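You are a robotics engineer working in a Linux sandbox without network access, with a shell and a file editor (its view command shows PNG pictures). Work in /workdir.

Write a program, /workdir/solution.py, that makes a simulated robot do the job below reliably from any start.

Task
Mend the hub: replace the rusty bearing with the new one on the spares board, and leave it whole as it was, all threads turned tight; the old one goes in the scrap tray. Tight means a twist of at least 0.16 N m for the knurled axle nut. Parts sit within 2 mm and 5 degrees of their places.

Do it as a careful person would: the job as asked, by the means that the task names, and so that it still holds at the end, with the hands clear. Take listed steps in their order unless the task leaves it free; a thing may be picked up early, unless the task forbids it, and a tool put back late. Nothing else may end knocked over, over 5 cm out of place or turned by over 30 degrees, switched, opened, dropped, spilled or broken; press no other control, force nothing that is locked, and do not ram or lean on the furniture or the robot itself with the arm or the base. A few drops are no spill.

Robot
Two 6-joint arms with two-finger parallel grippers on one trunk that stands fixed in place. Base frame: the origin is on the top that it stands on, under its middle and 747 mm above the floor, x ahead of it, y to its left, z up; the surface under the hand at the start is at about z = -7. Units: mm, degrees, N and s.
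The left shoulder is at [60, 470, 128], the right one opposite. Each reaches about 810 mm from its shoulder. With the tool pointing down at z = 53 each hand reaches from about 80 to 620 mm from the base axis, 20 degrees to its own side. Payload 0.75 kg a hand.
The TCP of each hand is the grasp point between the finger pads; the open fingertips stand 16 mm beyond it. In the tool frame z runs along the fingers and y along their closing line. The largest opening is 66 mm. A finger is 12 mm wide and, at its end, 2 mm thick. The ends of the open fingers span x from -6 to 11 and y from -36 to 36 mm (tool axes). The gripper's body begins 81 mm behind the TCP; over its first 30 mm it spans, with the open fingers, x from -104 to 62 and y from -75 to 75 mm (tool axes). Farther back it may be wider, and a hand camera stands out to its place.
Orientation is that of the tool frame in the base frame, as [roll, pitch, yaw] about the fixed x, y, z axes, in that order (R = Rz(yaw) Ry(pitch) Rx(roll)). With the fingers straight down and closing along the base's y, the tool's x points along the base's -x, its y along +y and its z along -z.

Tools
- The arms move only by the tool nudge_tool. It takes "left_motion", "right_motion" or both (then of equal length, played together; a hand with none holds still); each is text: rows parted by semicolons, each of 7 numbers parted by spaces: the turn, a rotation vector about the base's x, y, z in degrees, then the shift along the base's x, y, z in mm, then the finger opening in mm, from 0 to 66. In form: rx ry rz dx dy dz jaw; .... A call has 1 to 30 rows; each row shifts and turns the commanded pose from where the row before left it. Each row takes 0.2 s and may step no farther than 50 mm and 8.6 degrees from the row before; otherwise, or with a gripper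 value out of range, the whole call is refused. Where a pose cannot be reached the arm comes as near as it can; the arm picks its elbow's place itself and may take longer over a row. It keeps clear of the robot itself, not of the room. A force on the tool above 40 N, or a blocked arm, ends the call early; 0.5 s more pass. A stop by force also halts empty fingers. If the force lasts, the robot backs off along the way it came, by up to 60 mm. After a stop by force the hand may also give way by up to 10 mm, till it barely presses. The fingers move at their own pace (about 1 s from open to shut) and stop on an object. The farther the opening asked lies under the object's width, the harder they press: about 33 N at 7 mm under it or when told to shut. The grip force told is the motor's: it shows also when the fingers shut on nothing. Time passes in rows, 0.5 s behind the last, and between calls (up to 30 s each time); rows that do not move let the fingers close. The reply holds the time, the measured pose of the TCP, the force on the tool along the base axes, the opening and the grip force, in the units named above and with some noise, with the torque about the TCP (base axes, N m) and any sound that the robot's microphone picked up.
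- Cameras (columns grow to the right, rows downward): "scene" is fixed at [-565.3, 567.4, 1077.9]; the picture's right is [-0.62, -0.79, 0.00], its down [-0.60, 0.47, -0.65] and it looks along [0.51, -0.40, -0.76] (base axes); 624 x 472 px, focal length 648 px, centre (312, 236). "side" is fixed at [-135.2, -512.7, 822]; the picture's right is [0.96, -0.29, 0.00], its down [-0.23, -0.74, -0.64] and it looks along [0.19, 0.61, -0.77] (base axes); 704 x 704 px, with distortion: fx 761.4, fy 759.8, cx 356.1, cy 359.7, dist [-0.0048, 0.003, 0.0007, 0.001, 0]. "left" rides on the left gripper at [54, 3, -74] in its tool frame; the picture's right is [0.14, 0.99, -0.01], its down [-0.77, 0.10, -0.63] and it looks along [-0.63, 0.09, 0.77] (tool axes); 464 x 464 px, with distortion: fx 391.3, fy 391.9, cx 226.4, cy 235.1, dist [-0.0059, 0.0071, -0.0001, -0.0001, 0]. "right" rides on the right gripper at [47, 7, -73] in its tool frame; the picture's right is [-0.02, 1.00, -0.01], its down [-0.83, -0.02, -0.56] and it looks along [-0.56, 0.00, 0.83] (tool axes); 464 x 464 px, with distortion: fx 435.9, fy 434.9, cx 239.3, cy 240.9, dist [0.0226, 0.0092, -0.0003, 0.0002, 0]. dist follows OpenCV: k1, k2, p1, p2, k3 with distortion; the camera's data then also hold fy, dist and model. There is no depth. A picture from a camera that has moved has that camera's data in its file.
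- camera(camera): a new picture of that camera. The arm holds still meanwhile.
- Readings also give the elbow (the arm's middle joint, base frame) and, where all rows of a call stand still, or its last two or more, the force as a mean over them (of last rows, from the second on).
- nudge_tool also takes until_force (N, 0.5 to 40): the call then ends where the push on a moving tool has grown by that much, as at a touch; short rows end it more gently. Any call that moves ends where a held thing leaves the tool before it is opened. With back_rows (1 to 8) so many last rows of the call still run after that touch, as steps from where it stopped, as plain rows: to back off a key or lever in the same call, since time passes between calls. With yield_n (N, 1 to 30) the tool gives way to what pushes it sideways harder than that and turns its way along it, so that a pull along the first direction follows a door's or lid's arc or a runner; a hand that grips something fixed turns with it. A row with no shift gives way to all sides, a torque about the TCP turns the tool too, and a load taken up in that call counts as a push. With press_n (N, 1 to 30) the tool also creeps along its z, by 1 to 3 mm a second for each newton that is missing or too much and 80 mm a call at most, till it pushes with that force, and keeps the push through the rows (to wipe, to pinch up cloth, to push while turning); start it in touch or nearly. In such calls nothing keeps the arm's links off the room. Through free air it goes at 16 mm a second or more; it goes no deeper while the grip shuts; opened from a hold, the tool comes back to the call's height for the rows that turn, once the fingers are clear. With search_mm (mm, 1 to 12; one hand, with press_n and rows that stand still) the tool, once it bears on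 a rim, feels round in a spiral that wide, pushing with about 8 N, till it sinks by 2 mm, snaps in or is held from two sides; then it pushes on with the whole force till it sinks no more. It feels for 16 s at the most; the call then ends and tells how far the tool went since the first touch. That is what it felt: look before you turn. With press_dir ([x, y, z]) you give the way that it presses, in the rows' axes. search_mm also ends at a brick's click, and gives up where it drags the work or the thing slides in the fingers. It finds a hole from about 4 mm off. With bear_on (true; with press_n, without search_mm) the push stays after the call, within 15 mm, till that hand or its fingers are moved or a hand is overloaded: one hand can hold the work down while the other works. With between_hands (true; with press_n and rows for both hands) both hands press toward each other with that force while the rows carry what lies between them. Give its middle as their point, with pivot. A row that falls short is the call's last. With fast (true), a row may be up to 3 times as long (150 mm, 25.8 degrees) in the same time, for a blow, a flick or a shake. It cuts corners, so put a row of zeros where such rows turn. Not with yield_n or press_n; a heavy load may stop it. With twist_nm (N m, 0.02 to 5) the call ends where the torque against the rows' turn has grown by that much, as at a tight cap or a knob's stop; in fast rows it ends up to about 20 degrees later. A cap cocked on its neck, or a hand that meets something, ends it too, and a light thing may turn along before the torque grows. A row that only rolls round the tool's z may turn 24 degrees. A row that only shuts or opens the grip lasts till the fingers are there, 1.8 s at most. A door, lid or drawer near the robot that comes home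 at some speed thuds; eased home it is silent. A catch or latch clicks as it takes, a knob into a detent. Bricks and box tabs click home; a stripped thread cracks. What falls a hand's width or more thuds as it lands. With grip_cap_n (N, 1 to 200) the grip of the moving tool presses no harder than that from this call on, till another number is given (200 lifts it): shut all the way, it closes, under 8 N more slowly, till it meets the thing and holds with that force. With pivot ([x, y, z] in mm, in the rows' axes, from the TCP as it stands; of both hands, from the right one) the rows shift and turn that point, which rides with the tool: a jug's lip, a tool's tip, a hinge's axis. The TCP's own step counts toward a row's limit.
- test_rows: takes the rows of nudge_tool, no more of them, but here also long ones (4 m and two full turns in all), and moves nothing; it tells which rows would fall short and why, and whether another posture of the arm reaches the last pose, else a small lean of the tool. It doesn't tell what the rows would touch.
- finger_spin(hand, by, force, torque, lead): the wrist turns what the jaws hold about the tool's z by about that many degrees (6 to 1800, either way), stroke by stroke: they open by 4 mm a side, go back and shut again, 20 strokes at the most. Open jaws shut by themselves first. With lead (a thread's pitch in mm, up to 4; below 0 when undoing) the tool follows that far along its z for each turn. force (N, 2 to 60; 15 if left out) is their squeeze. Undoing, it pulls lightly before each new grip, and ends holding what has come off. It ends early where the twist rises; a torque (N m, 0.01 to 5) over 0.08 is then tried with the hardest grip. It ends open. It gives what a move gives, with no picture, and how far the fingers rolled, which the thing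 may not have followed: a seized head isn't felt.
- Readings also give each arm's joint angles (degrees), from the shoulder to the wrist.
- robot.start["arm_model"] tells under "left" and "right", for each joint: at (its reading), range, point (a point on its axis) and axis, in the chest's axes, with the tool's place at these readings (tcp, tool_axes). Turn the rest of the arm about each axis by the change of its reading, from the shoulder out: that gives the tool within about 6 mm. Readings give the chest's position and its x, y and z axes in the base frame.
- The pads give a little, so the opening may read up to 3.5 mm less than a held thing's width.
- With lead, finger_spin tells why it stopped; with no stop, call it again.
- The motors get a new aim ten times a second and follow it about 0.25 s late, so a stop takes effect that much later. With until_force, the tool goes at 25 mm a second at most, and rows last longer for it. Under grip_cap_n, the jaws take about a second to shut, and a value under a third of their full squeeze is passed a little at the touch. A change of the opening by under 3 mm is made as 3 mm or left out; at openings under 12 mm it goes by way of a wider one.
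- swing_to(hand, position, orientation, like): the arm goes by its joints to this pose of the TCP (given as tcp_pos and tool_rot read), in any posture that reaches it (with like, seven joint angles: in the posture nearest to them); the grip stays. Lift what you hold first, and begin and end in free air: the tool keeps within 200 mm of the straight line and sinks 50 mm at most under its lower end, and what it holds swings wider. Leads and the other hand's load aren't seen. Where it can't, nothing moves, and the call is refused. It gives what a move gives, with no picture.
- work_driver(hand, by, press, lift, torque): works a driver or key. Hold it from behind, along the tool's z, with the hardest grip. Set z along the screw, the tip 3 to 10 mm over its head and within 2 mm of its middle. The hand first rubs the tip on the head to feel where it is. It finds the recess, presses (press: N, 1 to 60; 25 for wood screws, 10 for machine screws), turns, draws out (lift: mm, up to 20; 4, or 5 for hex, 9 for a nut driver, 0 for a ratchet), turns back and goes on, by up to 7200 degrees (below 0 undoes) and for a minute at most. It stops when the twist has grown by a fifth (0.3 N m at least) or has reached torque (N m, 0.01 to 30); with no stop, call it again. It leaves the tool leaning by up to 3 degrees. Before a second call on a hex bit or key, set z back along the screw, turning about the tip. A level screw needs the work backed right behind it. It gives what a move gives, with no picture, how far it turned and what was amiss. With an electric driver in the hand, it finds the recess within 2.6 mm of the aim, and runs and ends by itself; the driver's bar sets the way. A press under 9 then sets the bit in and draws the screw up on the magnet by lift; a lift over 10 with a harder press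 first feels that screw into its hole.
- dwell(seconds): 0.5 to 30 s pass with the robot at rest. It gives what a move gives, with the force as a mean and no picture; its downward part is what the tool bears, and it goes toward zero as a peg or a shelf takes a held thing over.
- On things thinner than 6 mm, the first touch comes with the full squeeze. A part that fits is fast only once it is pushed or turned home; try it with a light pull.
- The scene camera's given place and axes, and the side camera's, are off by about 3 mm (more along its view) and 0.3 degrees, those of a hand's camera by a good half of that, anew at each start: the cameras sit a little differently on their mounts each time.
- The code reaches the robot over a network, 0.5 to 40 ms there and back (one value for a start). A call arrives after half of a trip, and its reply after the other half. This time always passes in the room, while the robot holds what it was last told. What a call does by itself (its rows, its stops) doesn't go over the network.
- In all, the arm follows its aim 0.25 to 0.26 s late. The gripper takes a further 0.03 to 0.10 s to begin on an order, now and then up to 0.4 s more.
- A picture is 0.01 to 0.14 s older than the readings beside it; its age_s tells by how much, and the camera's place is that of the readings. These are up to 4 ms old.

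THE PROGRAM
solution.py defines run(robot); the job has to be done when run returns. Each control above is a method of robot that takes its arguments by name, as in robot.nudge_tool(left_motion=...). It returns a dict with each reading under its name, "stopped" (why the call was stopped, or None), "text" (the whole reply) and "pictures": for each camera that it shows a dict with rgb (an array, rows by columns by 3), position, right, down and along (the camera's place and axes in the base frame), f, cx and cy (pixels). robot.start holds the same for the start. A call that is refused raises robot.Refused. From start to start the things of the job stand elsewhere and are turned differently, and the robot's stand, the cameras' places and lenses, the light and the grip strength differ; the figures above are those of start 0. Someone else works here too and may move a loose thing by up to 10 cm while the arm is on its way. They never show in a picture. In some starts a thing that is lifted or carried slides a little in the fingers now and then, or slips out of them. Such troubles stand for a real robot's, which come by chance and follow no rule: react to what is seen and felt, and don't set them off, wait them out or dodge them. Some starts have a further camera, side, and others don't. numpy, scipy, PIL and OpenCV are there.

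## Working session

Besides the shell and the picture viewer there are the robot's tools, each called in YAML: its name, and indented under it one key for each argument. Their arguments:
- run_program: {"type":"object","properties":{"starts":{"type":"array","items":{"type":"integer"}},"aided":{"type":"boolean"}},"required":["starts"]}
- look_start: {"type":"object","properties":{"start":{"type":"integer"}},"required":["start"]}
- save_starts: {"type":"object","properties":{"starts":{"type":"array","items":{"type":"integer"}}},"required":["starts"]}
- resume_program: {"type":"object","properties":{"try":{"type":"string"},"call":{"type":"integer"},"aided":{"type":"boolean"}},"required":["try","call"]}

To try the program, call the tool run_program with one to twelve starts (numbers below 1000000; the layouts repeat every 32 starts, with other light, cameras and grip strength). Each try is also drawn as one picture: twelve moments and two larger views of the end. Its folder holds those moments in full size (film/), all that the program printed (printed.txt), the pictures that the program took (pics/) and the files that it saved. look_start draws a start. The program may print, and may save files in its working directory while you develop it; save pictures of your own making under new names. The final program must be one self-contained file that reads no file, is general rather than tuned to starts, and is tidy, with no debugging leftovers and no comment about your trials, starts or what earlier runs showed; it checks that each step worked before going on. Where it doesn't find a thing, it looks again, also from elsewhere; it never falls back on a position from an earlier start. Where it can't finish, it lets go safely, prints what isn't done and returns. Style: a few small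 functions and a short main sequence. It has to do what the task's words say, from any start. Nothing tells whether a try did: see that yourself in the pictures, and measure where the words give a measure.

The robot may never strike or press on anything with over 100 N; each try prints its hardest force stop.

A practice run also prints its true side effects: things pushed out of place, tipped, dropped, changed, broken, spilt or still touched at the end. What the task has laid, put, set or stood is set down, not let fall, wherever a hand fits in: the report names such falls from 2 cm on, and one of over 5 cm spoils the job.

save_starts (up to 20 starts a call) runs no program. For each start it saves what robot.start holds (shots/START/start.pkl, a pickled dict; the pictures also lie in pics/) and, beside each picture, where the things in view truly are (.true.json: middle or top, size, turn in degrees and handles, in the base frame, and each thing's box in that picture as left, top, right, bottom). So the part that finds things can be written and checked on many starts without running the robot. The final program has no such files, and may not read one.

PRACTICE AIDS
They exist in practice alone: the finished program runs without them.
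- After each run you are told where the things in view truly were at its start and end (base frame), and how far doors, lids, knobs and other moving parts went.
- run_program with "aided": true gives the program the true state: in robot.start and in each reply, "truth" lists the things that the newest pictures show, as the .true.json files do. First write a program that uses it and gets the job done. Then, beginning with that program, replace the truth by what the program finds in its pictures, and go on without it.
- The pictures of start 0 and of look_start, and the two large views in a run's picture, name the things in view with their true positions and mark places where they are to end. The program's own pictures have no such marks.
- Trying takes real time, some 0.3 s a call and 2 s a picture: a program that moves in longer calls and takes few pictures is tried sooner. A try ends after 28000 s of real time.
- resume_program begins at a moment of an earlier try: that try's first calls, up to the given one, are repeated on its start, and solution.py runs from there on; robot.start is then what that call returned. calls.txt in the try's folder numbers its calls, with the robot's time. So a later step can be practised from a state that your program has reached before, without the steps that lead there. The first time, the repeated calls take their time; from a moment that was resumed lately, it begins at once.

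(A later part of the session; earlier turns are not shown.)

```bash
cd /workdir && ls && ls src dev && wc -l src/* && cat src/a_head.py src/b_vision.py
```

```text
__pycache__
dev
pics
runs
shots
solution.py
src
start0
tmp
dev:
arm0.py
base.py
build.sh
e1.py
e10.py
e11.py
e12.py
e13.py
e14.py
e15.py
e16.py
e17.py
e18.py
e19.py
e2.py
e20.py
e3.py
e4.py
e5.py
e6.py
e7.py
e8.py
e9.py
ed.py
kin.py
last.sh
m1.py
m2.py
m3.py
mont.py
ov.py
t0.py
t10.py
t5.py
t6.py
t7.py
t8.py
t9.py
util1.py
vis0.py

src:
a_head.py
b_vision.py
c_arm.py
d_bench.py
e_find.py
f_handle.py
g_hub.py
y_debug.py
  120 src/a_head.py
  169 src/b_vision.py
  180 src/c_arm.py
  123 src/d_bench.py
  201 src/e_find.py
  145 src/f_handle.py
  209 src/g_hub.py
   25 src/y_debug.py
 1172 total
"""Replace the rusty bearing of a hub that stands on its axle stand, and scrap the old one.

Lengths are in mm, and z counts from the table top. A pose is a 4 x 4 matrix: a tool's has its origin at
the pinch point between the fingertips, a part's in the middle of its underside.
"""
from contextlib import suppress
from dataclasses import dataclass, replace
from functools import cached_property
from itertools import product

import cv2
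import numpy as np
from numpy.linalg import inv, norm
from scipy import ndimage
from scipy.optimize import least_squares
from scipy.spatial.transform import Rotation


class Trouble(Exception):
    """A step did not work."""


class NoRoom(Trouble):
    """An arm cannot take a pose."""


# ---------------------------------------------------------------- parts

@dataclass(frozen=True, eq=False)
class Part:
    """A turned part, described by its nominal measures."""
    name: str
    height: float
    solids: list                        # cylinders: radius, from height, to height
    rings: list                         # further circular edges: radius, height
    colour: str = ''
    patches: list = ()                  # circles that have (+1) or lack (-1) the colour: radius, height, sign
    screens: list = ()                  # cylinders of other parts that hide some of this one
    seat: float = 0                     # height of its underside on the axle
    pinch: float = 0                    # height at which it is gripped
    width: float = 0                    # its width there

    @property
    def radius(self):
        return max(radius for radius, _, _ in self.solids)

    def solids_of(self, others):
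        """The cylinders of other parts on the axle, in this part's frame."""
        return [(radius, low + part.seat - self.seat, high + part.seat - self.seat)
                for part in others for radius, low, high in part.solids]

    def joined(self, others):
        """This part and others on the axle as one."""
        rings = [(radius, height + part.seat - self.seat) for part in others for radius, height in part.rings]
        top = max(part.seat + part.height for part in [self, *others])
        return replace(self, height=top - self.seat, solids=self.solids + self.solids_of(others),
                       rings=self.rings + rings)


PITCH, LOWER_SEAT, UPPER_SEAT, FLANGE_TOP = 2, 48, 114, 111
AXLE = Part('axle', 148, [(20, 30, 36), (10, 36, 48), (5.5, 48, 147.5)], [])
BEARING = Part('bearing', 10, [(16, 0.3, 9.45)], [(6, 9.45), (8.9, 10), (13.45, 10)], 'blue',
               [(10.3, 10, 1), (12.2, 10, 1), (21, 10, -1)], seat=UPPER_SEAT, pinch=7.5, width=32)
RUSTY = replace(BEARING, name='rusty bearing', colour='rust', patches=[(9, 10, 1), (14, 10, 1), (24, 10, -1)], pinch=9.5)
SPACER = Part('spacer tube', 56, [(8.5, 0.3, 55.7)], [(6, 55.7)], seat=58, pinch=48, width=17)
SHELL = Part('hub shell', 64, [(19.4, 0, 7.3), (27.8, 7.3, 10.2), (15, 10.2, 53.8), (27.8, 53.8, 56.7), (19.4, 56.7, 63.6)],
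             [], 'red', [(25, 57, 1), (22, 10, 1), (12, 32, 1), (48, 32, -1)], seat=54, pinch=62.5, width=39)
CAP = Part('dust cap', 13, [(17, 0.3, 3.2), (10.3, 3.2, 12.6)], [(6.3, 12.6)], seat=124, pinch=9, width=20)
NUT = Part('axle nut', 12, [(13.2, 0.3, 11.4)], [(6.05, 11.4)], seat=137, pinch=6.5, width=26.5)
TRAY = Part('scrap tray', 21, [(70, 0, 21)], [], 'yellow', [(15, 4, 1), (30, 4, 1), (44, 12, 1), (72, 12, -1)])


# ---------------------------------------------------------------- geometry

def turn(vector):
    return cv2.Rodrigues(np.asarray(vector, float))[0]


def frame(place=(0, 0, 0), rotation=np.eye(3)):
    pose = np.eye(4)
    pose[:3, :3], pose[:3, 3] = rotation, place
    return pose


def upright(place, yaw=0):
    return frame(place, turn([0, 0, np.radians(yaw)]))


def pointing(place, yaw, lean=0):
    """The tool pose that points down at a place, with the camera facing along yaw and lowered by lean."""
    return upright(place, yaw) @ frame(rotation=turn([0, np.radians(180 - lean), 0]))


def gap(pose, other):
    """The shift and the rotation vector that lead from the other pose to this one."""
    return np.r_[pose[:3, 3] - other[:3, 3], Rotation.from_matrix(pose[:3, :3] @ other[:3, :3].T).as_rotvec()]


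def shifted(pose, step):
    return frame(pose[:3, 3] + step[:3], turn(step[3:]) @ pose[:3, :3])


def raised(pose, height):
    return frame([0, 0, height]) @ pose


def apply(pose, points):
    return np.asarray(points) @ pose[:3, :3].T + pose[:3, 3]


def circle(radius, height, count):
    angle = np.arange(count) * 2 * np.pi / count
    return np.c_[radius * np.cos(angle), radius * np.sin(angle), np.full(count, height)]


def lattice(reach, step):
    """Shifts that fill a box of the given half sizes."""
    return np.array(list(product(*(np.arange(-(half // step), half // step + 1) * step for half in reach))))


# ---------------------------------------------------------------- seeing

def ramp(value, low, high):
    return np.clip((value - low) / (high - low), 0, 1)


class View:
    """A picture, the pose of its camera, and which of its pixels count."""

    def __init__(self, picture, pose):
        self.lens, self.pose = picture, pose
        self.rgb = np.asarray(picture['rgb'], np.float32)
        self.tones = cv2.GaussianBlur(20 * np.sqrt(self.rgb + 10), (0, 0), 0.7)
        self.clear = np.pad(np.ones(np.subtract(self.rgb.shape[:2], 8), np.float32), 4)

    def hide(self, corners):
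        """Disregard the pixels that a convex body covers."""
        cv2.fillConvexPoly(self.clear, cv2.convexHull(self.project(corners).astype(np.int32)), 0)

    def project(self, points):
        lens, local = self.lens, apply(inv(self.pose), points)
        x, y = (np.clip(local[..., k] / np.maximum(local[..., 2], 1), -3, 3) for k in (0, 1))
        k1, k2, p1, p2, k3 = lens.get('dist', np.zeros(5))
        r = np.minimum(x * x + y * y, 1)
        bulge = 1 + r * (k1 + r * (k2 + r * k3))
        x, y = x * bulge + 2 * p1 * x * y + p2 * (r + 2 * x * x), y * bulge + 2 * p2 * x * y + p1 * (r + 2 * y * y)
        return np.stack([lens['f'] * x + lens['cx'], lens.get('fy', lens['f']) * y + lens['cy']], -1)

    @staticmethod
    def sample(image, pixels):
        return cv2.remap(image, pixels.astype(np.float32), None, cv2.INTER_LINEAR)

    @cached_property
    def hues(self):
        """Logarithms of red over green, of blue over green, and of green."""
        red, green, blue = np.log(cv2.GaussianBlur(self.rgb, (0, 0), 0.7) + 12).transpose(2, 0, 1)
        return red - green, blue - green, green

    def colour(self, name):
        """How much each pixel looks like the named colour, from 0 to 1."""
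        red, blue, light = self.hues
        light = light - np.median(light[self.clear > 0])
        return self.clear * {
            'red': ramp(red, 0.4, 0.7) * ramp(blue + 0.4 * red, -0.12, 0),
            'rust': ramp(red, 0.1, 0.22) * ramp(red, 0.9, 0.7) * ramp(blue, -0.05, -0.15) * ramp(blue + 2 * red, -0.2, 0),
            'yellow': ramp(blue, -0.5, -0.8) * ramp(red, 0.45, 0.3),
            'blue': ramp(blue, 0.12, 0.28) * ramp(blue - red, 0.2, 0.4),
            'steel': ramp(light, 0.05, 0.3) * ramp(np.hypot(red, blue), 0.35, 0.2),
            'black': ramp(light, -0.3, -0.6) * ramp(np.hypot(red, blue), 0.5, 0.3),
        }[name]

    @cached_property
    def grain(self):
        """The way the edges run at each pixel, as a vector of the doubled angle that is 1 long on a clear edge."""
        dx, dy = (cv2.Sobel(self.tones, -1, *order, scale=1 / 8) for order in ((1, 0), (0, 1)))
        tensor = np.dstack([term.sum(2) for term in (dx * dx - dy * dy, 2 * dx * dy, dx * dx + dy * dy)])
        tensor = cv2.GaussianBlur(tensor, (0, 0), 1.5)
        return tensor[..., :2] / (tensor[..., 2:] + 3 * np.median(tensor[..., 2]) + 4)

    def edges(self, pixels, normals, reach):
        """The nearest clear edge along each normal: its pixel and a weight."""
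        along = np.arange(-reach - 1, reach + 1.01, 0.5)
        tones = self.sample(self.tones, pixels[:, None] + along[:, None] * normals[:, None])
        slope = norm(tones[:, 2:] - tones[:, :-2], axis=2)
        before, here, after, along = slope[:, :-2], slope[:, 1:-1], slope[:, 2:], along[2:-2]
        merit = ((here > before) & (here >= after)) * np.sqrt(here) * np.exp(-(along / reach) ** 2)
        best = np.arange(len(pixels)), merit.argmax(1)
        bend = np.minimum(before[best] - 2 * here[best] + after[best], -1e-6)
        offset = along[best[1]] + np.clip((before[best] - after[best]) / (4 * bend), -0.5, 0.5)
        weight = ramp(here[best], 3, 14) * (merit[best] > 0) * self.sample(self.clear, pixels[None])[0]
        return pixels + offset[:, None] * normals, weight


def unhidden(points, solids, eye):
    """Which of the points the eye sees past the cylinders."""
    seen, ray = np.ones(len(points), bool), eye - points
    for radius, bottom, top in solids:
        ends = (np.array([[bottom + 0.02], [top - 0.02]]) - points[:, 2]) / ray[:, 2]
        first, last = np.maximum(ends.min(0), 0), np.minimum(ends.max(0), 1)
        nearest = np.clip(-(points * ray)[:, :2].sum(1) / (ray * ray)[:, :2].sum(1), first, last)
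        seen &= (last <= first) | (norm((points + nearest[:, None] * ray)[:, :2], axis=1) > radius - 0.01)
    return seen


def outline(view, part, pose, size):
    """Points on the visible edges of the part, in its own frame, and the edges' normals in the picture."""
    eye = apply(inv(pose), view.pose[:3, 3]) / size
    rims = [(radius, height) for radius, *heights in part.solids for height in heights] + list(part.rings)
    points = [circle(radius, height, int(4 * radius) + 16) for radius, height in rims]
    ways = [np.cross([0, 0, 1], ring) for ring in points]
    for (radius, bottom, top), side in product(part.solids, (-1, 1)):
        angle = np.arctan2(eye[1], eye[0]) + side * np.arccos(min(1, radius / norm(eye[:2])))
        heights = np.arange(bottom + 0.1, top, 2)
        points.append([(radius * np.cos(angle), radius * np.sin(angle), height) for height in heights])
        ways.append([(0, 0, 10)] * len(heights))
    points, ways = np.vstack(points), np.vstack(ways)
    seen = unhidden(points, [*part.solids, *part.screens], eye)
    points, ways = points[seen] * size, ways[seen] / 100
    normals = (view.project(apply(pose, points + ways)) - view.project(apply(pose, points)))[:, ::-1] * [1, -1]
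    return points, normals / norm(normals, axis=1, keepdims=True)


def edge_match(view, part, pose, size, shifts):
    """For each shift of the pose, how well the picture's edges run along the part's."""
    points, normals = outline(view, part, pose, size)
    thin = slice(None, None, len(points) // 120 + 1)
    (x, y), pixels = normals[thin].T, view.project(apply(pose, points[thin]) + shifts[:, None])
    seen = view.sample(view.clear, pixels)
    total = ((view.sample(view.grain, pixels) * np.c_[x * x - y * y, 2 * x * y]).sum(2) * seen).sum(1)
    return np.maximum(total, 0) / np.maximum(seen.sum(1), 0.6 * len(x))


def colour_match(view, part, pose, size, shifts):
    """For each shift of the pose, how well the part's colour shows on it and ends around it."""
    colour, shares = view.colour(part.colour), []
    for wanted in (1, -1):
        points = np.vstack([circle(radius, height, 16) for radius, height, sign in part.patches if sign == wanted])
        pixels = view.project(apply(pose, points * size) + shifts[:, None])
        seen = np.maximum(view.sample(view.clear, pixels).mean(1), 0.5)
        shares.append(view.sample(colour, pixels).mean(1) / seen)
    return shares[0] * (1 - 0.8 * shares[1])


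def match(view, part, pose, size, shifts=np.zeros((1, 3))):
    score = edge_match(view, part, pose, size, shifts)
    return score * np.sqrt(colour_match(view, part, pose, size, shifts)) if part.colour else score


def search(view, part, pose, size, reach, depth=0):
    """The best matching pose within a reach sideways and a depth along the line of sight."""
    sight = apply(pose, [0, 0, part.height * size]) - view.pose[:3, 3]
    step = max(norm(sight) / 140, reach / 80)
    deeper = np.linspace(-depth, depth, 9 if depth else 1)[:, None, None]
    shifts = lattice((reach, reach, 0), step)
    rough = (colour_match if part.colour and reach > 10 else edge_match)(view, part, pose, size, shifts)
    close = []
    for _ in range(3):
        peak = shifts[rough.argmax()]
        rough[norm(shifts - peak, axis=1) < 5 * step] = -1
        close.append(peak + lattice((3, 3, 0), 0.375) * step + deeper * (sight + peak) / norm(sight + peak))
    close = np.reshape(close, (-1, 3))
    return frame(close[match(view, part, pose, size, close).argmax()]) @ pose


def fit(view, part, pose, size, play, reaches=(6, 4, 3, 2)):
    """Refine a pose on the picture's edges; play is the likely error of x, y, z (mm) and the tilt (degrees)."""
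    middle = frame([0, 0, part.height * size])
    spread = np.r_[play[:3], np.radians([play[3]] * 2)]

    def moved(change):
        return shifted(pose @ middle, np.r_[change * spread, 0]) @ inv(middle)

    def misfit(change):
        across = ((view.project(apply(moved(change), points)) - found) * normals).sum(1) * 3 / reach
        return np.r_[weight * np.sign(across) * np.sqrt(np.log1p(across ** 2)) / 2, change]

    change = np.zeros(5)
    for reach in reaches:
        points, normals = outline(view, part, moved(change), size)
        found, weight = view.edges(view.project(apply(moved(change), points)), normals, reach)
        change = least_squares(misfit, change, max_nfev=12).x
    return moved(change)


def camera_pose(picture):
    axes = np.transpose([picture['right'], picture['down'], picture['along']])
    return frame(picture['position'], Rotation.from_matrix(axes).as_matrix())
```

```bash
cd /workdir && cat src/c_arm.py src/d_bench.py
```

```text
# ---------------------------------------------------------------- moving

PINCH, TIP, PALM = 12, 4, 86                                # from the pinch point to the TCP, fingertips and palm
SAG = np.radians([0, 22, 13, 13, 13, 0]) / 10000            # of each joint, per mm of lever
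GIVE = 0.001 / np.array([43, 265, 227, 10, 37, 10])         # and per mm of lever and N on the tool
FRICTION = np.radians([0.14, 0, 0.39, 0.16, 0.18, 0.15])    # how far a joint's aim must lead to move it
LOADED = np.radians([0, 0.0017, 0, 0, 0, 0])                # and how much more per mm of lever
LIMITS = np.radians([[-170, -88, 14, -85, -100, -175], [170, 78, 165, 85, 122, 175]])
HAND = np.array([(0, 0, -127, 38), (0, 0, -172, 40), (0, 0, -212, 45), (0, 50, -112, 30), (0, -50, -112, 30),
                 (55, 5, -91, 13), (-50, 0, -134, 16), (-84, 0, -129, 30)])     # spheres: x, y, z, radius
FINGER = np.array([(13, 10, -57, 15), (-13, 10, -57, 15), (0, 5, -24, 13), (0, 2, -4, 4)])
FINGER_CORNERS = np.array([(8, 0, 6), (-4, 0, 6), (8, 4, 6), (30, 3, -56), (-22, 5, -56), (30, 20, -56)])


class Arm:
    """One arm: its kinematics with their calibration, and moves that allow for sag and joint friction."""

    def __init__(self, robot, hand):
        self.robot, self.hand = robot, hand
        model = robot.start['arm_model'][hand]
        joints = np.array([model['point'][k] for k in (1, 3, 5)] + [model['tcp']])
        self.shoulder = joints[0] + robot.start['chest position']
        self.links = norm(np.diff(joints, axis=0), axis=1) + [0, 0, PINCH]
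        self.offset, self.base = np.zeros(6), np.array([0, 0, 4.])
        self.trim, self.lead, self.pull = np.zeros(6), np.zeros(6), 0
        self.jaw, self.load, self.hold, self.busy = 66, None, None, False
        side = np.sign(self.shoulder[1])
        self.home = pointing(self.shoulder + [270, -60 * side, 190], -12 * side)
        self.read(robot.start)
        self.mount = self.bracket = inv(self.reading) @ camera_pose(robot.start['pictures'][hand])
        self.goal, self.aim = self.joints, raised(self.reading, 6)

    def wake(self):
        """Command a known pose, from which all later steps count."""
        angles = Rotation.from_matrix(self.aim[:3, :3]).as_euler('xyz', degrees=True)
        self.read(self.robot.swing_to(hand=self.hand, position=apply(self.aim, [0, 0, -PINCH]).tolist(),
                                      orientation=angles.tolist(), like=self.robot.start[self.hand + '_joint angles']))

    def chain(self, joints):
        """The elbow's place and the tool's pose as the motors read them."""
        upper, fore = Rotation.from_euler('ZY', [joints[:2], [joints[0], joints[1] + joints[2]]]).as_matrix()
        tool = fore @ Rotation.from_euler('ZYZ', joints[3:]).as_matrix()
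        elbow = self.shoulder + upper[:, 2] * self.links[0]
        return elbow, frame(elbow + fore[:, 2] * self.links[1] + tool[:, 2] * self.links[2], tool)

    def solve(self, pose):
        """The inverse of chain."""
        upper, fore, hand = self.links
        x, y, z = pose[:3, 3] - pose[:3, 2] * hand - self.shoulder
        bend = np.arccos(np.clip((x * x + y * y + z * z - upper ** 2 - fore ** 2) / (2 * upper * fore), -1, 1))
        lean = np.arctan2(np.hypot(x, y), z) - np.arctan2(fore * np.sin(bend), upper + fore * np.cos(bend))
        wrist = Rotation.from_euler('ZY', [np.arctan2(y, x), lean + bend]).as_matrix().T @ pose[:3, :3]
        twist = (np.arctan2(wrist[1, 2], wrist[0, 2]) + np.pi / 2) % np.pi - np.pi / 2
        wrist = turn([0, 0, -twist]) @ wrist
        return np.array([np.arctan2(y, x), lean, bend, twist,
                         np.arctan2(wrist[0, 2], wrist[2, 2]), np.arctan2(wrist[1, 0], wrist[1, 1])])

    def pose_at(self, joints):
        return frame(self.base) @ self.chain(joints + self.offset)[1]

    def joints_for(self, pose):
        return self.solve(frame(-self.base) @ pose) - self.offset

    @property
    def pose(self):
        return self.pose_at(self.joints)

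    @property
    def target(self):
        return self.pose_at(self.goal)

    def heading(self, place):
        return np.degrees(np.arctan2(place[1] - self.shoulder[1], place[0] - self.shoulder[0]))

    def spheres(self, joints, jaw):
        """Spheres that cover the forearm, the hand and the fingers."""
        elbow, pose = self.chain(joints + self.offset)
        balls = np.vstack([HAND] + [(FINGER + [0, jaw / 2, 0, 0]) * [1, side, 1, 1] for side in (1, -1)])
        balls[:, :3] = apply(pose, balls[:, :3])
        forearm = np.linspace([*elbow, 45], balls[2], 6)[:-1]
        return np.vstack([forearm, balls]) + [*self.base, 0]

    def read(self, reply):
        rotation = Rotation.from_euler('xyz', reply[self.hand + '_tool_rot'], degrees=True).as_matrix()
        self.reading = frame(reply[self.hand + '_tcp_pos'], rotation) @ frame([0, 0, PINCH])
        self.joints = self.solve(self.reading)
        self.width, self.squeeze = reply[self.hand + '_grip_width'], reply[self.hand + '_finger_force']
        self.force, self.twist = reply[self.hand + '_force'][2], reply[self.hand + '_moment'][2]
        self.reply = reply  #D

    def aim_for(self, joints):
        """The pose to command so that the joints come to these angles, and pull up with the set force."""
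        lever = np.array([self.chain(joints + step)[1][2, 3] for step in np.eye(6) / 1000])
        lever = 1000 * (lever - self.chain(joints)[1][2, 3])
        lead = (FRICTION + LOADED * abs(lever)) * self.lead
        return self.chain(joints + self.trim + lead + (SAG + GIVE * self.pull) * lever)[1]

    def play(self, path, rest=0, **options):
        """Run through a list of joint goals and then some rows at rest; tells whether nothing stopped it."""
        rows, tcp = [], frame([0, 0, -PINCH])
        path = [self.goal] + list(path)
        for index, joints in enumerate(path):
            ahead = path[min(index + 2, len(path) - 1)] - self.goal
            self.lead = np.clip(self.lead + ahead / np.radians(0.16), -1, 1)
            aim = self.aim_for(joints)
            step = gap(aim @ tcp, self.aim @ tcp)
            rows.append([*np.degrees(step[3:]), *step[:3], self.jaw])
            self.goal, self.aim = joints, aim
        rows += [[0] * 6 + [self.jaw]] * rest
        for first in range(0, len(rows), 30):
            text = ';'.join(' '.join(f'{value:.4f}' for value in row) for row in rows[first:first + 30])
            reply = self.robot.nudge_tool(**{self.hand + '_motion': text}, **options)
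            self.read(reply)
            heard(self, reply)  #D
            if reply['stopped']:
                self.goal, self.aim = self.joints, self.reading
                return False
        return True

    def line(self, pose, step, start=None):
        """Joint goals along the straight line to a pose."""
        start = self.target if start is None else start
        way = gap(pose, start)
        count = int(max(norm(way[:3]) / step, norm(way[3:]) / np.radians(5))) + 1
        return [self.joints_for(shifted(start, way * share)) for share in np.linspace(0, 1, count + 1)[1:]]

    def move(self, pose, step=8):
        if not self.play(self.line(pose, step)):
            raise Trouble(f'the {self.hand} arm was stopped on its way')

    def creep(self, pose, stride=1, force=4):
        """Inch straight up or down to a pose, unless the resistance grows by force first; gives the mm left."""
        way = np.sign(self.pose[2, 3] - pose[2, 3])
        height, left, free = way * (self.target[2, 3] - pose[2, 3]), abs(self.pose[2, 3] - pose[2, 3]), [8 - way]
        trace = []  #D
        while left > 0.4 and height > -10:
            height -= np.clip(left / 3, 1, stride)
            astray = gap(self.target, self.pose) * [1, 1, 0, 0.5, 0.5, 0.5]
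            self.trim = np.clip(self.trim + self.joints_for(shifted(self.target, astray / 2)) - self.goal, -0.03, 0.03)
            went = self.play(self.line(raised(pose, way * height), 3))
            before, left = left, way * (self.pose[2, 3] - pose[2, 3])
            trace.append('%.1f/%.0f' % (left, way * self.force))  #D
            if before - left > 0.6:
                free.append(way * self.force)
            if not went or way * self.force > np.median(free) + force:
                break
        note('   creep', int(way), ' '.join(trace), 'aim', round(height, 1), gap(self.pose, pose)[:2], level=2)  #D
        return left

    def relax(self):
        """Stay at the present height without pushing."""
        self.lead = np.zeros(6)
        self.goal = self.joints_for(raised(self.target, self.pose[2, 3] - self.target[2, 3]))
        self.play([])

    def grip(self, jaw):
        self.jaw = min(jaw, 66)
        self.relax()
        self.play([], rest=1)

    def roll(self, angle, rise=0, step=22, **options):
        """Turn the last joint to an angle, while the tool rises."""
        end = self.joints_for(raised(self.target, rise))
        end[5] = np.radians(angle)
        count = int(np.degrees(abs(end[5] - self.goal[5])) / step) + 1
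        return self.play(np.linspace(self.goal, end, count + 1)[1:], fast=step > 8, **options)

    def view(self, past_load=True):
        """A picture from the hand's camera, in which the fingers and as a rule the load do not count."""
        picture = self.robot.camera(camera=self.hand)['pictures'][self.hand]
        self.joints = self.solve(camera_pose(picture) @ inv(self.bracket))
        view = View(picture, self.pose @ self.mount)
        for side in (1, -1):
            view.hide(apply(self.pose, (FINGER_CORNERS + [0, self.width / 2, 0]) * [1, side, 1]))
        if self.load and past_load:
            rims = [circle(1.1 * radius + 1, 1.05 * z, 16) for radius, *ends in self.load.solids for z in ends]
            view.hide(apply(self.pose @ self.hold, np.vstack(rims)))
        return view


# ---------------------------------------------------------------- the bench and ways across it

CELL = 4
CELLS = np.stack(np.meshgrid(np.arange(-700, 700, CELL), np.arange(-700, 700, CELL), [0], indexing='ij'), -1)[:, :, 0]
TRUNK = np.array([(0, 0, 25, 58), (0, 0, 75, 40)] + [(22 - 0.3 * z, 0, z, 26) for z in range(110, 700, 20)])


class Bench:
    """What is known of the table, the hub on it and the parts that are off the hub."""

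    def __init__(self, robot):
        self.robot, self.arms = robot, [Arm(robot, 'left'), Arm(robot, 'right')]
        self.worker, self.helper = self.arms
        self.hub, self.size = None, 1.
        self.stack, self.loose = [SPACER, SHELL, BEARING, CAP], {}
        self.bare, self.white = np.zeros((2, *CELLS.shape[:2]), bool)

    def on_axle(self, height):
        """The place on the hub's axis at a nominal height."""
        return self.hub + [0, 0, height * self.size]

    def other(self, arm):
        return self.arms[arm is self.arms[0]]

    def nearest(self, place):
        return min(self.arms, key=lambda arm: norm(arm.shoulder - place))

    def overview(self):
        """Fresh pictures of the fixed cameras, entered in the map of bare table and of the tall white leaflet."""
        pictures = [self.robot.camera(camera=name)['pictures'][name]
                    for name in self.robot.start['pictures'] if name not in ('left', 'right')]
        views = [View(picture, raised(camera_pose(picture), 4)) for picture in pictures]
        for view in views:
            self.chart(view)
        return views

    def chart(self, view):
        pixels = view.project(CELLS)
        red, blue, light, seen = (view.sample(image, pixels) for image in (*view.hues, view.clear))
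        green = (seen > 0.9) & (red < -0.15) & (blue < 0.2) & (norm(CELLS, axis=2) < 450)
        if green.sum() > 500:
            table = [np.median(image[green]) for image in (red, blue, light)]
            self.bare |= ndimage.binary_opening((seen > 0.9) & (red < 0.6 * table[0]) & (abs(blue - table[1]) < 0.14)
                                                & (light > table[2] - 0.7), iterations=2)
            self.white |= ndimage.binary_opening((red > 0.5 * table[0]) & (abs(blue) < 0.3) & (light > table[2] + 0.2),
                                                 iterations=4)
        card = ndimage.binary_closing(self.white, iterations=15)
        self.inside_card = CELL * (ndimage.distance_transform_edt(card) - ndimage.distance_transform_edt(~card))

    def obstacles(self, arm, spare=()):
        """Spheres round the trunk, the other arm, the hub and the loose parts, except those to spare."""
        other = self.other(arm)
        balls = [TRUNK] + [[(*each.shoulder[:2], 50, 70), (*each.shoulder[:2], 140, 55)] for each in self.arms]
        balls.append(other.spheres(other.joints if other.busy else other.joints_for(other.home), other.width))
        if self.hub is not None and AXLE not in spare:
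            balls.append([(*self.hub[:2], z * self.size, r) for z, r in ((-45, 85), (60, 32), (105, 32), (140, 20))])
        for part, pose in self.loose.items():
            if part not in spare:
                balls.append([(*apply(pose, [0, 0, part.height * self.size - part.radius / 2]), part.radius + 4)])
        return np.vstack(balls)

    def clearance(self, arm, path, obstacles, jaw, floor=-np.inf):
        """The least room in mm that the arm and its load have along a list of joint goals."""
        room = []
        for joints in path:
            balls = arm.spheres(joints, jaw)
            room += [3 * np.degrees(np.minimum(joints - LIMITS[0], LIMITS[1] - joints).min()),
                     abs(arm.shoulder[1]) + 55 - abs(balls[0, 1]), (balls[:13, 2] - balls[:13, 3]).min() - 10]
            if arm.load:
                lowest = apply(arm.pose_at(joints) @ arm.hold, [0, 0, arm.load.radius / 2])
                balls = np.vstack([balls, [*lowest, arm.load.radius + 2]])
            apart = norm(balls[:, None, :3] - obstacles[:, :3], axis=2) - balls[:, 3:] - obstacles[:, 3]
            inside = ndimage.map_coordinates(self.inside_card, (balls[:, :2].T + 700) / CELL, order=0, mode='nearest')
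            over_card = np.maximum(balls[:, 2] - 275, 0.4 * balls[:, 2] - 0.9 * inside) - balls[:, 3]
            room += [apart.min(), over_card.min(), (balls[:, 2] - balls[:, 3]).min() - floor]
        return min(room)

    def roomiest(self, arm, poses, spare=(), jaw=66, rise=50):
        """Of tool poses in order of liking, the first with ample room there and above, else the roomiest."""
        obstacles, best = self.obstacles(arm, spare), (None, 0)
        for pose in poses:
            room = self.clearance(arm, [arm.joints_for(raised(pose, z)) for z in {0, rise}], obstacles, jaw)
            if room > best[1]:
                best = pose, room + 3
            if room > 15:
                break
        return best[0]

    def posture(self, arm, poses, *details):
        pose = self.roomiest(arm, poses, *details)
        if pose is None:
            raise NoRoom(f'the {arm.hand} arm has no room or reach')
        return pose

    def travel(self, arm, pose):
        """Take the arm to a pose by the lowest way that is clear; an idle other arm makes room first."""
        if pose is not arm.home and not self.other(arm).busy:
            self.rest(self.other(arm))
        obstacles, best = self.obstacles(arm), (None, -np.inf)
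        ends = self.clearance(arm, [arm.goal, arm.joints_for(pose)], obstacles, arm.jaw, 10)
        for lift, drop in sorted(product((0, 40, 90, 150, 220), repeat=2), key=sum):
            first, last = raised(arm.target, lift), raised(pose, drop)
            corners = np.array([arm.joints_for(first), arm.joints_for(last)])
            sweep = [arm.chain(joints)[1] for joints in np.linspace(*corners, 9)]
            steps = np.array([gap(*pair) for pair in zip(sweep[1:], sweep)])
            count = int(8 * max(norm(steps[:, :3], axis=1).max() / 25, norm(steps[:, 3:], axis=1).max() / 0.11)) + 1
            path = (arm.line(first, 20) + list(np.linspace(*corners, count + 1)[1:]) + arm.line(pose, 20, last))
            room = self.clearance(arm, path, obstacles, arm.jaw, 10)
            if room > best[1] + 2:
                best = path, room
            if room > min(20, ends - 2):
                break
        note('   travel', arm.hand, pose[:3, 3], np.degrees(arm.joints_for(pose)).round(), 'room', round(best[1]), 'ends', round(ends), len(best[0]), level=1 if best[1] < min(0, ends - 3) else 2)  #D
        arm.trim = np.zeros(6)
        if not arm.play(best[0], rest=1):
            raise Trouble(f'the {arm.hand} arm was stopped on its way')

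    def rest(self, arm):
        """Put the arm aside, if it is not there yet."""
        if norm(gap(arm.home, arm.pose)[:3]) > 40:
            self.travel(arm, arm.home)
```

```bash
cd /workdir && cat src/e_find.py src/f_handle.py
```

```text
# ---------------------------------------------------------------- finding things

SWINGS = (0, 20, -20, 40, -40, 65, -65, 90, -90, 120, -120, 150, -150)


def backed(arm, pose, distance, aside=0):
    """The pose drawn back so that the camera sees its place between the fingers, or else past the load."""
    eye = arm.mount[:3, 3]
    if arm.load:
        return pose @ frame([0.29 * (distance - eye[2]) - eye[0], aside, -distance])
    return pose @ frame(distance * eye / norm(eye))


def look(bench, arm, place, distance, swing=0):
    """A picture of a place from the arm's camera."""
    poses = (backed(arm, pointing(place, arm.heading(place) + swing + more, lean), distance)
             for lean in (0, 15, -15, 30, 45) for more in SWINGS[:9])
    pose = bench.posture(arm, poses, (), 66, 0)
    arm.jaw = arm.jaw if arm.load else 66
    bench.travel(arm, pose)
    return arm.view()


def sightings(views, part, height):
    """Places on the table where the fixed cameras see the part's colour, the likeliest first."""
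    places = lattice((300, 480, 0), 5) + [120, 0, 0]
    score = sum(colour_match(view, part, frame([0, 0, height]), 1, places) ** 2 for view in views)
    found = []
    while score.max() > 0.04 and len(found) < 3:
        found.append(places[score.argmax()] * 1.)
        score[norm(places - found[-1], axis=1) < 50] = 0
    return found


def guesses(bench, part, last, height=0):
    """Places to look for a thing, with the distance to look from: where it was, then farther afield."""
    if last is not None:
        yield from ((last, 70), (last, 170))
    if part.colour:
        for arm in bench.arms:
            bench.rest(arm)
        yield from ((place, 120) for place in sightings(bench.overview(), part, height))
    places = lattice((200, 400, 0), 130) + [140., 0, 0]
    for index in np.argsort(norm(places - (bench.hub if last is None else last), axis=1)):
        yield places[index], 170


def sees_hub(bench, view, reach=6, hidden_by=(), place=None):
    """Whether the picture shows the hub with its present parts; if so, its place is updated."""
    base = next((part for part in bench.stack if part.colour == 'red'), AXLE)
    model = base.joined([part for part in [AXLE, *bench.stack] if part is not base])
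    model = replace(model, screens=base.solids_of(hidden_by))
    pose = raised(frame(bench.hub if place is None else place), base.seat * bench.size)
    pose = fit(view, model, search(view, model, pose, bench.size, reach), bench.size, (3, 3, 0.5, 0.4))
    shown(view, model, pose, bench.size, 'hub')  #D
    found = match(view, model, pose, bench.size)[0] > 0.33
    if found:
        bench.hub = apply(pose, [0, 0, model.height * bench.size]) * [1, 1, 0]
    return found


def find_hub(bench, hidden_by=()):
    """Look at the hub from close by, after searching for it if it has been moved; gives the picture."""
    for place, distance in guesses(bench, SHELL, bench.hub, SHELL.seat):
        with suppress(NoRoom):
            if distance == 70 or sees_hub(bench, look(bench, bench.worker, place + [0, 0, 110], distance), 110,
                                          hidden_by, place):
                before = bench.hub
                view = look(bench, bench.worker, bench.on_axle(AXLE.height), 50)
                if sees_hub(bench, view, 30, hidden_by) and norm(bench.hub - before) < 15:
                    return view
    raise Trouble('the hub is not to be seen')


def height_on_axle(bench, view, part, highest):
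    """How far above its seat the picture shows a part on the axle; None if it is not there."""
    model = replace(part, screens=part.solids_of([each for each in [AXLE, *bench.stack] if each.seat != part.seat]))
    pose, shifts = frame(bench.on_axle(part.seat)), np.arange(-2, highest, 0.5)[:, None] * [0, 0, 1]
    pose = frame(shifts[match(view, model, pose, bench.size, shifts).argmax()]) @ pose
    pose = fit(view, model, pose, bench.size, (0.1, 0.1, 2, 0.1), (3, 2))
    shown(view, model, pose, bench.size, 'axle', lift=pose[2, 3] - part.seat * bench.size)  #D
    return pose[2, 3] - part.seat * bench.size if match(view, model, pose, bench.size)[0] > 0.3 else None


def sees(bench, view, part, place, reach):
    """Whether the picture shows a loose part near a place; if so, its pose is updated."""
    pose = search(view, part, frame(place), bench.size, reach, 12)
    poses = [fit(view, part, pose, bench.size, (5, 5, 5, 0.3))]
    scores = [match(view, part, poses[0], bench.size)[0]]
    for yaw in range(0, 360, 60) if scores[0] < 0.75 else ():
        tilted = pose @ frame([0, 0, 3], turn(apply(upright([0, 0, 0], yaw), [0.42, 0, 0])))
        poses.append(fit(view, part, search(view, part, tilted, bench.size, 6, 12), bench.size, (5, 5, 5, 10)))
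        scores.append(match(view, part, poses[-1], bench.size)[0] - 0.1)
    shown(view, part, poses[np.argmax(scores)], bench.size, 'loose', scores=np.round(scores, 2))  #D
    if max(scores) > 0.42:
        bench.loose[part] = poses[np.argmax(scores)]
    return max(scores) > 0.42


def find(bench, part):
    """Look for a loose part with the camera of the arm that suits."""
    last = bench.loose[part][:3, 3] if part in bench.loose else None
    for place, distance in guesses(bench, part, last, 4):
        arm = bench.worker if norm(place - bench.worker.shoulder) < 620 else bench.helper
        with suppress(NoRoom):
            view = look(bench, arm, place + [0, 0, part.height], distance)
            if sees(bench, view, part, place, 0.45 * (distance + 100)):
                return
    raise Trouble(f'the {part.name} is not to be seen')


def find_tray(bench, arm):
    """Look past the arm's load for a place in the tray that is well away from its walls."""
    grid = lattice((200, 200, 0), 2).reshape(201, 201, 3)
    for place, _ in guesses(bench, TRAY, bench.loose[TRAY][:3, 3] if TRAY in bench.loose else None):
        for swing in (0, 0, 50):
            with suppress(NoRoom):
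                view = look(bench, arm, place, 215, swing)
                yellow = view.sample(view.colour('yellow'), view.project(grid + place + [0, 0, 12])) > 0.3
                inside = 2 * ndimage.distance_transform_edt(ndimage.binary_closing(yellow, iterations=3))
                note('  tray', place, inside.max(), level=2)  #D
                if inside.max() < 10:
                    break
                place = place + grid[inside > inside.max() - 4].mean(0)
                bench.loose[TRAY] = frame(place)
                if inside.max() > 38:
                    return place
    raise Trouble('the scrap tray is not to be seen')


# ---------------------------------------------------------------- calibration

def adjust(bench, arm, looks):
    """Fit the joint offsets, the camera's mount and the parts' size so that all looks at the shell agree."""
    spread = np.r_[np.radians([0.4, 0.7, 0.7, 3, 3, 3]), [30] * 3, [1.5] * 3, np.radians([0.2] * 3),
                   0.06 if arm is bench.worker else 1e-6]
    size = 1 if arm is bench.worker else bench.size

    def misfit(change):
        values = change * spread
        arm.offset, arm.base, arm.mount = values[:6], values[6:9], shifted(arm.bracket, values[9:15])
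        bench.size = size + values[15]
        errors = [change, [(arm.base[2] - 4) / 8]]
        for joints, middle, axis in looks:
            camera = arm.pose_at(joints) @ arm.mount
            error = apply(camera, middle * bench.size) - bench.on_axle(FLANGE_TOP)
            errors += [error @ camera[:3, :3] / [0.25, 0.25, norm(middle) / 250], (camera[:2, :3] @ axis) / 0.015]
        return np.concatenate(errors)

    left = misfit(least_squares(misfit, np.zeros(16), loss='soft_l1', f_scale=2).x)
    note(' adjust', np.degrees(arm.offset), arm.base, gap(arm.mount, arm.bracket)[:3], round(bench.size, 4), left[17:].reshape(-1, 5)[:, :3].ravel().round(1), level=2)  #D
    return abs(left).max()


def measure_shell(bench, arm, joints, view, reach, depth):
    """The joints, and the shell's flange and axis in the camera's frame; None if the picture does not show it."""
    model = replace(SHELL, screens=SHELL.solids_of([BEARING, CAP, NUT, replace(NUT, seat=NUT.seat + 5)]))
    view.pose = arm.pose_at(joints) @ arm.mount
    pose = search(view, model, frame(bench.on_axle(SHELL.seat)), bench.size, reach, depth)
    pose = fit(view, model, pose, bench.size, (10, 10, 10, 5), (8, 5, 3, 2, 2) if depth else (3, 2, 2))
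    shown(view, model, pose, bench.size, 'cal')  #D
    if match(view, model, pose, bench.size)[0] < 0.25:
        return None
    seen = inv(view.pose) @ pose
    return joints, apply(seen, [0, 0, (FLANGE_TOP - SHELL.seat) * bench.size]) / bench.size, seen[:3, 2]


def calibrate(bench, arm):
    """Look at the shell from several sides to learn where the hand and its camera truly are."""
    shots, looks = [], []
    for distance, swing in ((165, 0), (100, -80), (90, 0), (100, 80), (180, 60), (130, -40), (220, 0), (130, 40)):
        if len(looks) < 6 and (looks or distance > 150):
            with suppress(NoRoom):
                view = look(bench, arm, bench.on_axle(FLANGE_TOP), distance, swing)
                seen = measure_shell(bench, arm, arm.joints, view, 60, 40 if len(looks) < 3 else 8)
                if seen:
                    shots.append((arm.joints, view))
                    looks.append(seen)
                    adjust(bench, arm, looks)
    looks = list(filter(None, (measure_shell(bench, arm, *shot, 4, 0) for shot in shots)))
    if len(looks) < 4 or adjust(bench, arm, looks) > 8:
        raise Trouble(f'the pictures of the {arm.hand} camera do not agree on the hub')


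def gauge_fingers(bench):
    """Touch the shell's flange to learn how far the worker's fingertips stand out from its camera."""
    arm = bench.worker
    find_hub(bench, [NUT])
    place = bench.on_axle(FLANGE_TOP) + [0, 0, TIP]
    pose = bench.posture(arm, (pointing(place, arm.heading(place) + swing) for swing in SWINGS), [AXLE])
    arm.jaw = 47 * bench.size
    arm.move(raised(pose, 45))
    arm.creep(raised(pose, 7), stride=12)
    longer = arm.creep(raised(pose, -8)) - 8
    note(' gauge', longer, arm.width)  #D
    arm.move(raised(pose, 65))
    if abs(longer) > 7:
        raise Trouble('the fingers do not touch the flange where it is seen')
    arm.base, arm.mount = arm.base - [0, 0, longer], frame([0, 0, -longer]) @ arm.mount


# ---------------------------------------------------------------- handling loose parts

def grips(bench, arm, part, pose, leans):
    """Tool poses that grip a part in the given pose with level jaws, the handiest first."""
    easiest = pointing(pose[:3, 3], arm.heading(pose[:3, 3]))
    for lean in leans:
        poses = [pose @ pointing([0, 0, part.pinch * bench.size], arm.heading(pose[:3, 3]) + swing, lean)
                 for swing in range(-180, 180, 15)]
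        yield from sorted((each for each in poses if abs(each[2, 1]) < 0.15 and each[2, 2] < -0.55),
                          key=lambda each: norm(gap(each, easiest)[3:]))


def carries(arm, place):
    """Tool poses that hold the load upright at a place, the handiest first."""
    held = upright(place) @ inv(arm.hold)
    facing = np.degrees(np.arctan2(-held[0, 1], held[1, 1]))
    return (upright(place, arm.heading(place) + swing - facing) @ inv(arm.hold) for swing in SWINGS)


def holds(bench, arm, part):
    return -4 < arm.width - part.width * bench.size < 2


def grasp(bench, arm, part, rest, pose, over=0):
    """Lower the open fingers round a part that rests in a pose, from some height over it, and grip it."""
    arm.jaw = min(part.width * bench.size + 18, 66)
    arm.move(raised(pose, (part.height - part.pinch) * bench.size + over + 14))
    if arm.creep(pose, stride=10) > 3:
        raise Trouble(f'the fingers do not get round the {part.name}')
    arm.grip(part.width * bench.size - 10)
    note(' grasp', part.name, arm.width, arm.squeeze, (inv(arm.pose) @ rest)[:3, 3], level=2)  #D
    if not holds(bench, arm, part):
        raise Trouble(f'the fingers missed the {part.name}')
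    arm.load, arm.hold = part, inv(arm.pose) @ rest
    check_load(bench, arm)


def check_load(bench, arm):
    """Measure in a picture how the load sits in the fingers now."""
    part, view, size = arm.load, arm.view(past_load=False), bench.size
    model = replace(part, colour='')
    poses = [fit(view, model, search(view, model, arm.pose @ arm.hold, size, 0), size, (2, 2, 0.5, 0.7))]
    for tilt in (0, -0.25, 0.25, -0.5, 0.5):
        pose = search(view, model, arm.pose @ frame(rotation=turn([0, tilt, 0])) @ arm.hold, size, 7, 8)
        poses.append(fit(view, model, pose, size, (4, 4, 4, 8)))
    scores = [match(view, model, pose, size)[0] - 0.06 * (pose is not poses[0]) for pose in poses]
    shown(view, model, poses[np.argmax(scores)], size, 'hand', scores=np.round(scores, 2), slid=gap(inv(arm.pose) @ poses[np.argmax(scores)], arm.hold) * [1, 1, 1, 57, 57, 57], free=gap(inv(arm.pose) @ poses[1], arm.hold) * [1, 1, 1, 57, 57, 57])  #D
    if max(scores) < 0.3 or not holds(bench, arm, part):
        raise Trouble(f'the {part.name} is not in the fingers')
    arm.hold = inv(arm.pose) @ poses[np.argmax(scores)]


def let_go(arm, rise):
    """Open the fingers a little and draw them off upward."""
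    arm.grip(arm.width + 14)
    arm.load = None
    arm.move(raised(arm.target, rise))


def pick_up(bench, arm, part, leans):
    """Take a loose part that has been found, after a last close look."""
    known = bench.loose[part]
    pose = bench.posture(arm, grips(bench, arm, part, known, leans), [part, TRAY], part.width + 18)
    arm.jaw = 66
    bench.travel(arm, backed(arm, pose, 45))
    if not sees(bench, arm.view(), part, known[:3, 3], 20):
        raise Trouble(f'the {part.name} is no longer where it was')
    rest = bench.loose[part]
    pose = min(grips(bench, arm, part, rest, leans), key=lambda each: norm(gap(each, pose)[3:]))
    grasp(bench, arm, part, rest, pose)
    del bench.loose[part]
    arm.move(raised(arm.target, 45))


def set_down(bench, arm, place):
    """Set the load down at a place by touch, and let go."""
    part = arm.load
    pose = bench.posture(arm, carries(arm, place), [TRAY], part.width + 18)
    rest = pose @ arm.hold
    bench.travel(arm, raised(pose, 50))
    check_load(bench, arm)
    arm.move(raised(rest @ inv(arm.hold), 28))
    if arm.creep(raised(rest @ inv(arm.hold), 8), stride=6) > 2 or arm.creep(raised(rest @ inv(arm.hold), -12)) < 0.5:
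        raise Trouble(f'the {part.name} does not come to rest where it should')
    bench.loose[part] = frame((arm.pose @ arm.hold)[:3, 3])
    note(' set', part.name, bench.loose[part][:3, 3])  #D
    let_go(arm, 50)


def free_spot(bench, arm, taker, leans):
    """A bare place on the table where the arm can set its load down and the taker can grip it."""
    margin = CELL * ndimage.distance_transform_edt(bench.bare)
    for part, pose in bench.loose.items():
        margin = np.minimum(margin, norm(CELLS - pose[:3, 3], axis=2) - part.radius - 5)
    to_hub, to_worker = (norm((CELLS - place)[..., :2], axis=2) for place in (bench.hub, bench.worker.shoulder))
    margin = np.minimum(margin, to_hub - 75) - arm.load.radius
    cost = 0.3 * to_hub + 0.5 * np.maximum(abs(to_worker - 380), 70) - 4 * np.minimum(margin, 45)
    cost[(margin < 15) | (to_worker > 640) | (norm((CELLS - taker.shoulder)[..., :2], axis=2) > 660)
         | (norm((CELLS - arm.shoulder)[..., :2], axis=2) > 680)] = np.inf
    while np.isfinite(cost.min()):
        place = CELLS[np.unravel_index(cost.argmin(), cost.shape)] * 1.
        if (bench.roomiest(arm, carries(arm, place)) is not None and
                bench.roomiest(taker, grips(bench, taker, arm.load, frame(place), leans)) is not None):
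            return place
        cost[norm(CELLS - place, axis=2) < 25] = np.inf
    raise NoRoom(f'there is no free place for the {arm.load.name}')


def fetch(bench, part, taker, leans=(0,)):
    """Get a loose part into the taker's fingers; the other arm passes it by way of the table if need be."""
    if taker.load is part:
        return
    giver = bench.other(taker)
    if giver.load is not part:
        find(bench, part)
        if bench.roomiest(taker, grips(bench, taker, part, bench.loose[part], leans), [part, TRAY]) is None:
            giver = bench.nearest(bench.loose[part][:3, 3])
            pick_up(bench, giver, part, (30, 15, 45, 0, -20, -45))
    if giver.load is part:
        set_down(bench, giver, free_spot(bench, giver, taker, leans))
    pick_up(bench, taker, part, leans)


def park(bench, part):
    """Stand a part that has come off the hub on the table."""
    fetch(bench, part, bench.worker)
    set_down(bench, bench.worker, free_spot(bench, bench.worker, bench.worker, (0,)))


def scrap(bench, part):
    """Lay a part in the scrap tray, and see that it lies there."""
    if TRAY not in bench.loose:
        find_tray(bench, bench.helper)
    place = bench.loose[TRAY][:3, 3]
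    arm = next((arm for arm in bench.arms if arm.load is part), bench.nearest(place))
    if arm.load and bench.roomiest(arm, carries(arm, place), [TRAY], rise=120) is None:
        set_down(bench, arm, free_spot(bench, arm, bench.nearest(place), (0, 15, 30)))
        arm = bench.nearest(place)
    fetch(bench, part, arm, (0, 15, 30))
    place = find_tray(bench, arm)
    set_down(bench, arm, place + [0, 0, 3])
    if not sees(bench, look(bench, arm, place + [0, 0, 12], 70), part, place + [0, 0, 3], 40):
        raise Trouble(f'the {part.name} is not in the tray')
```

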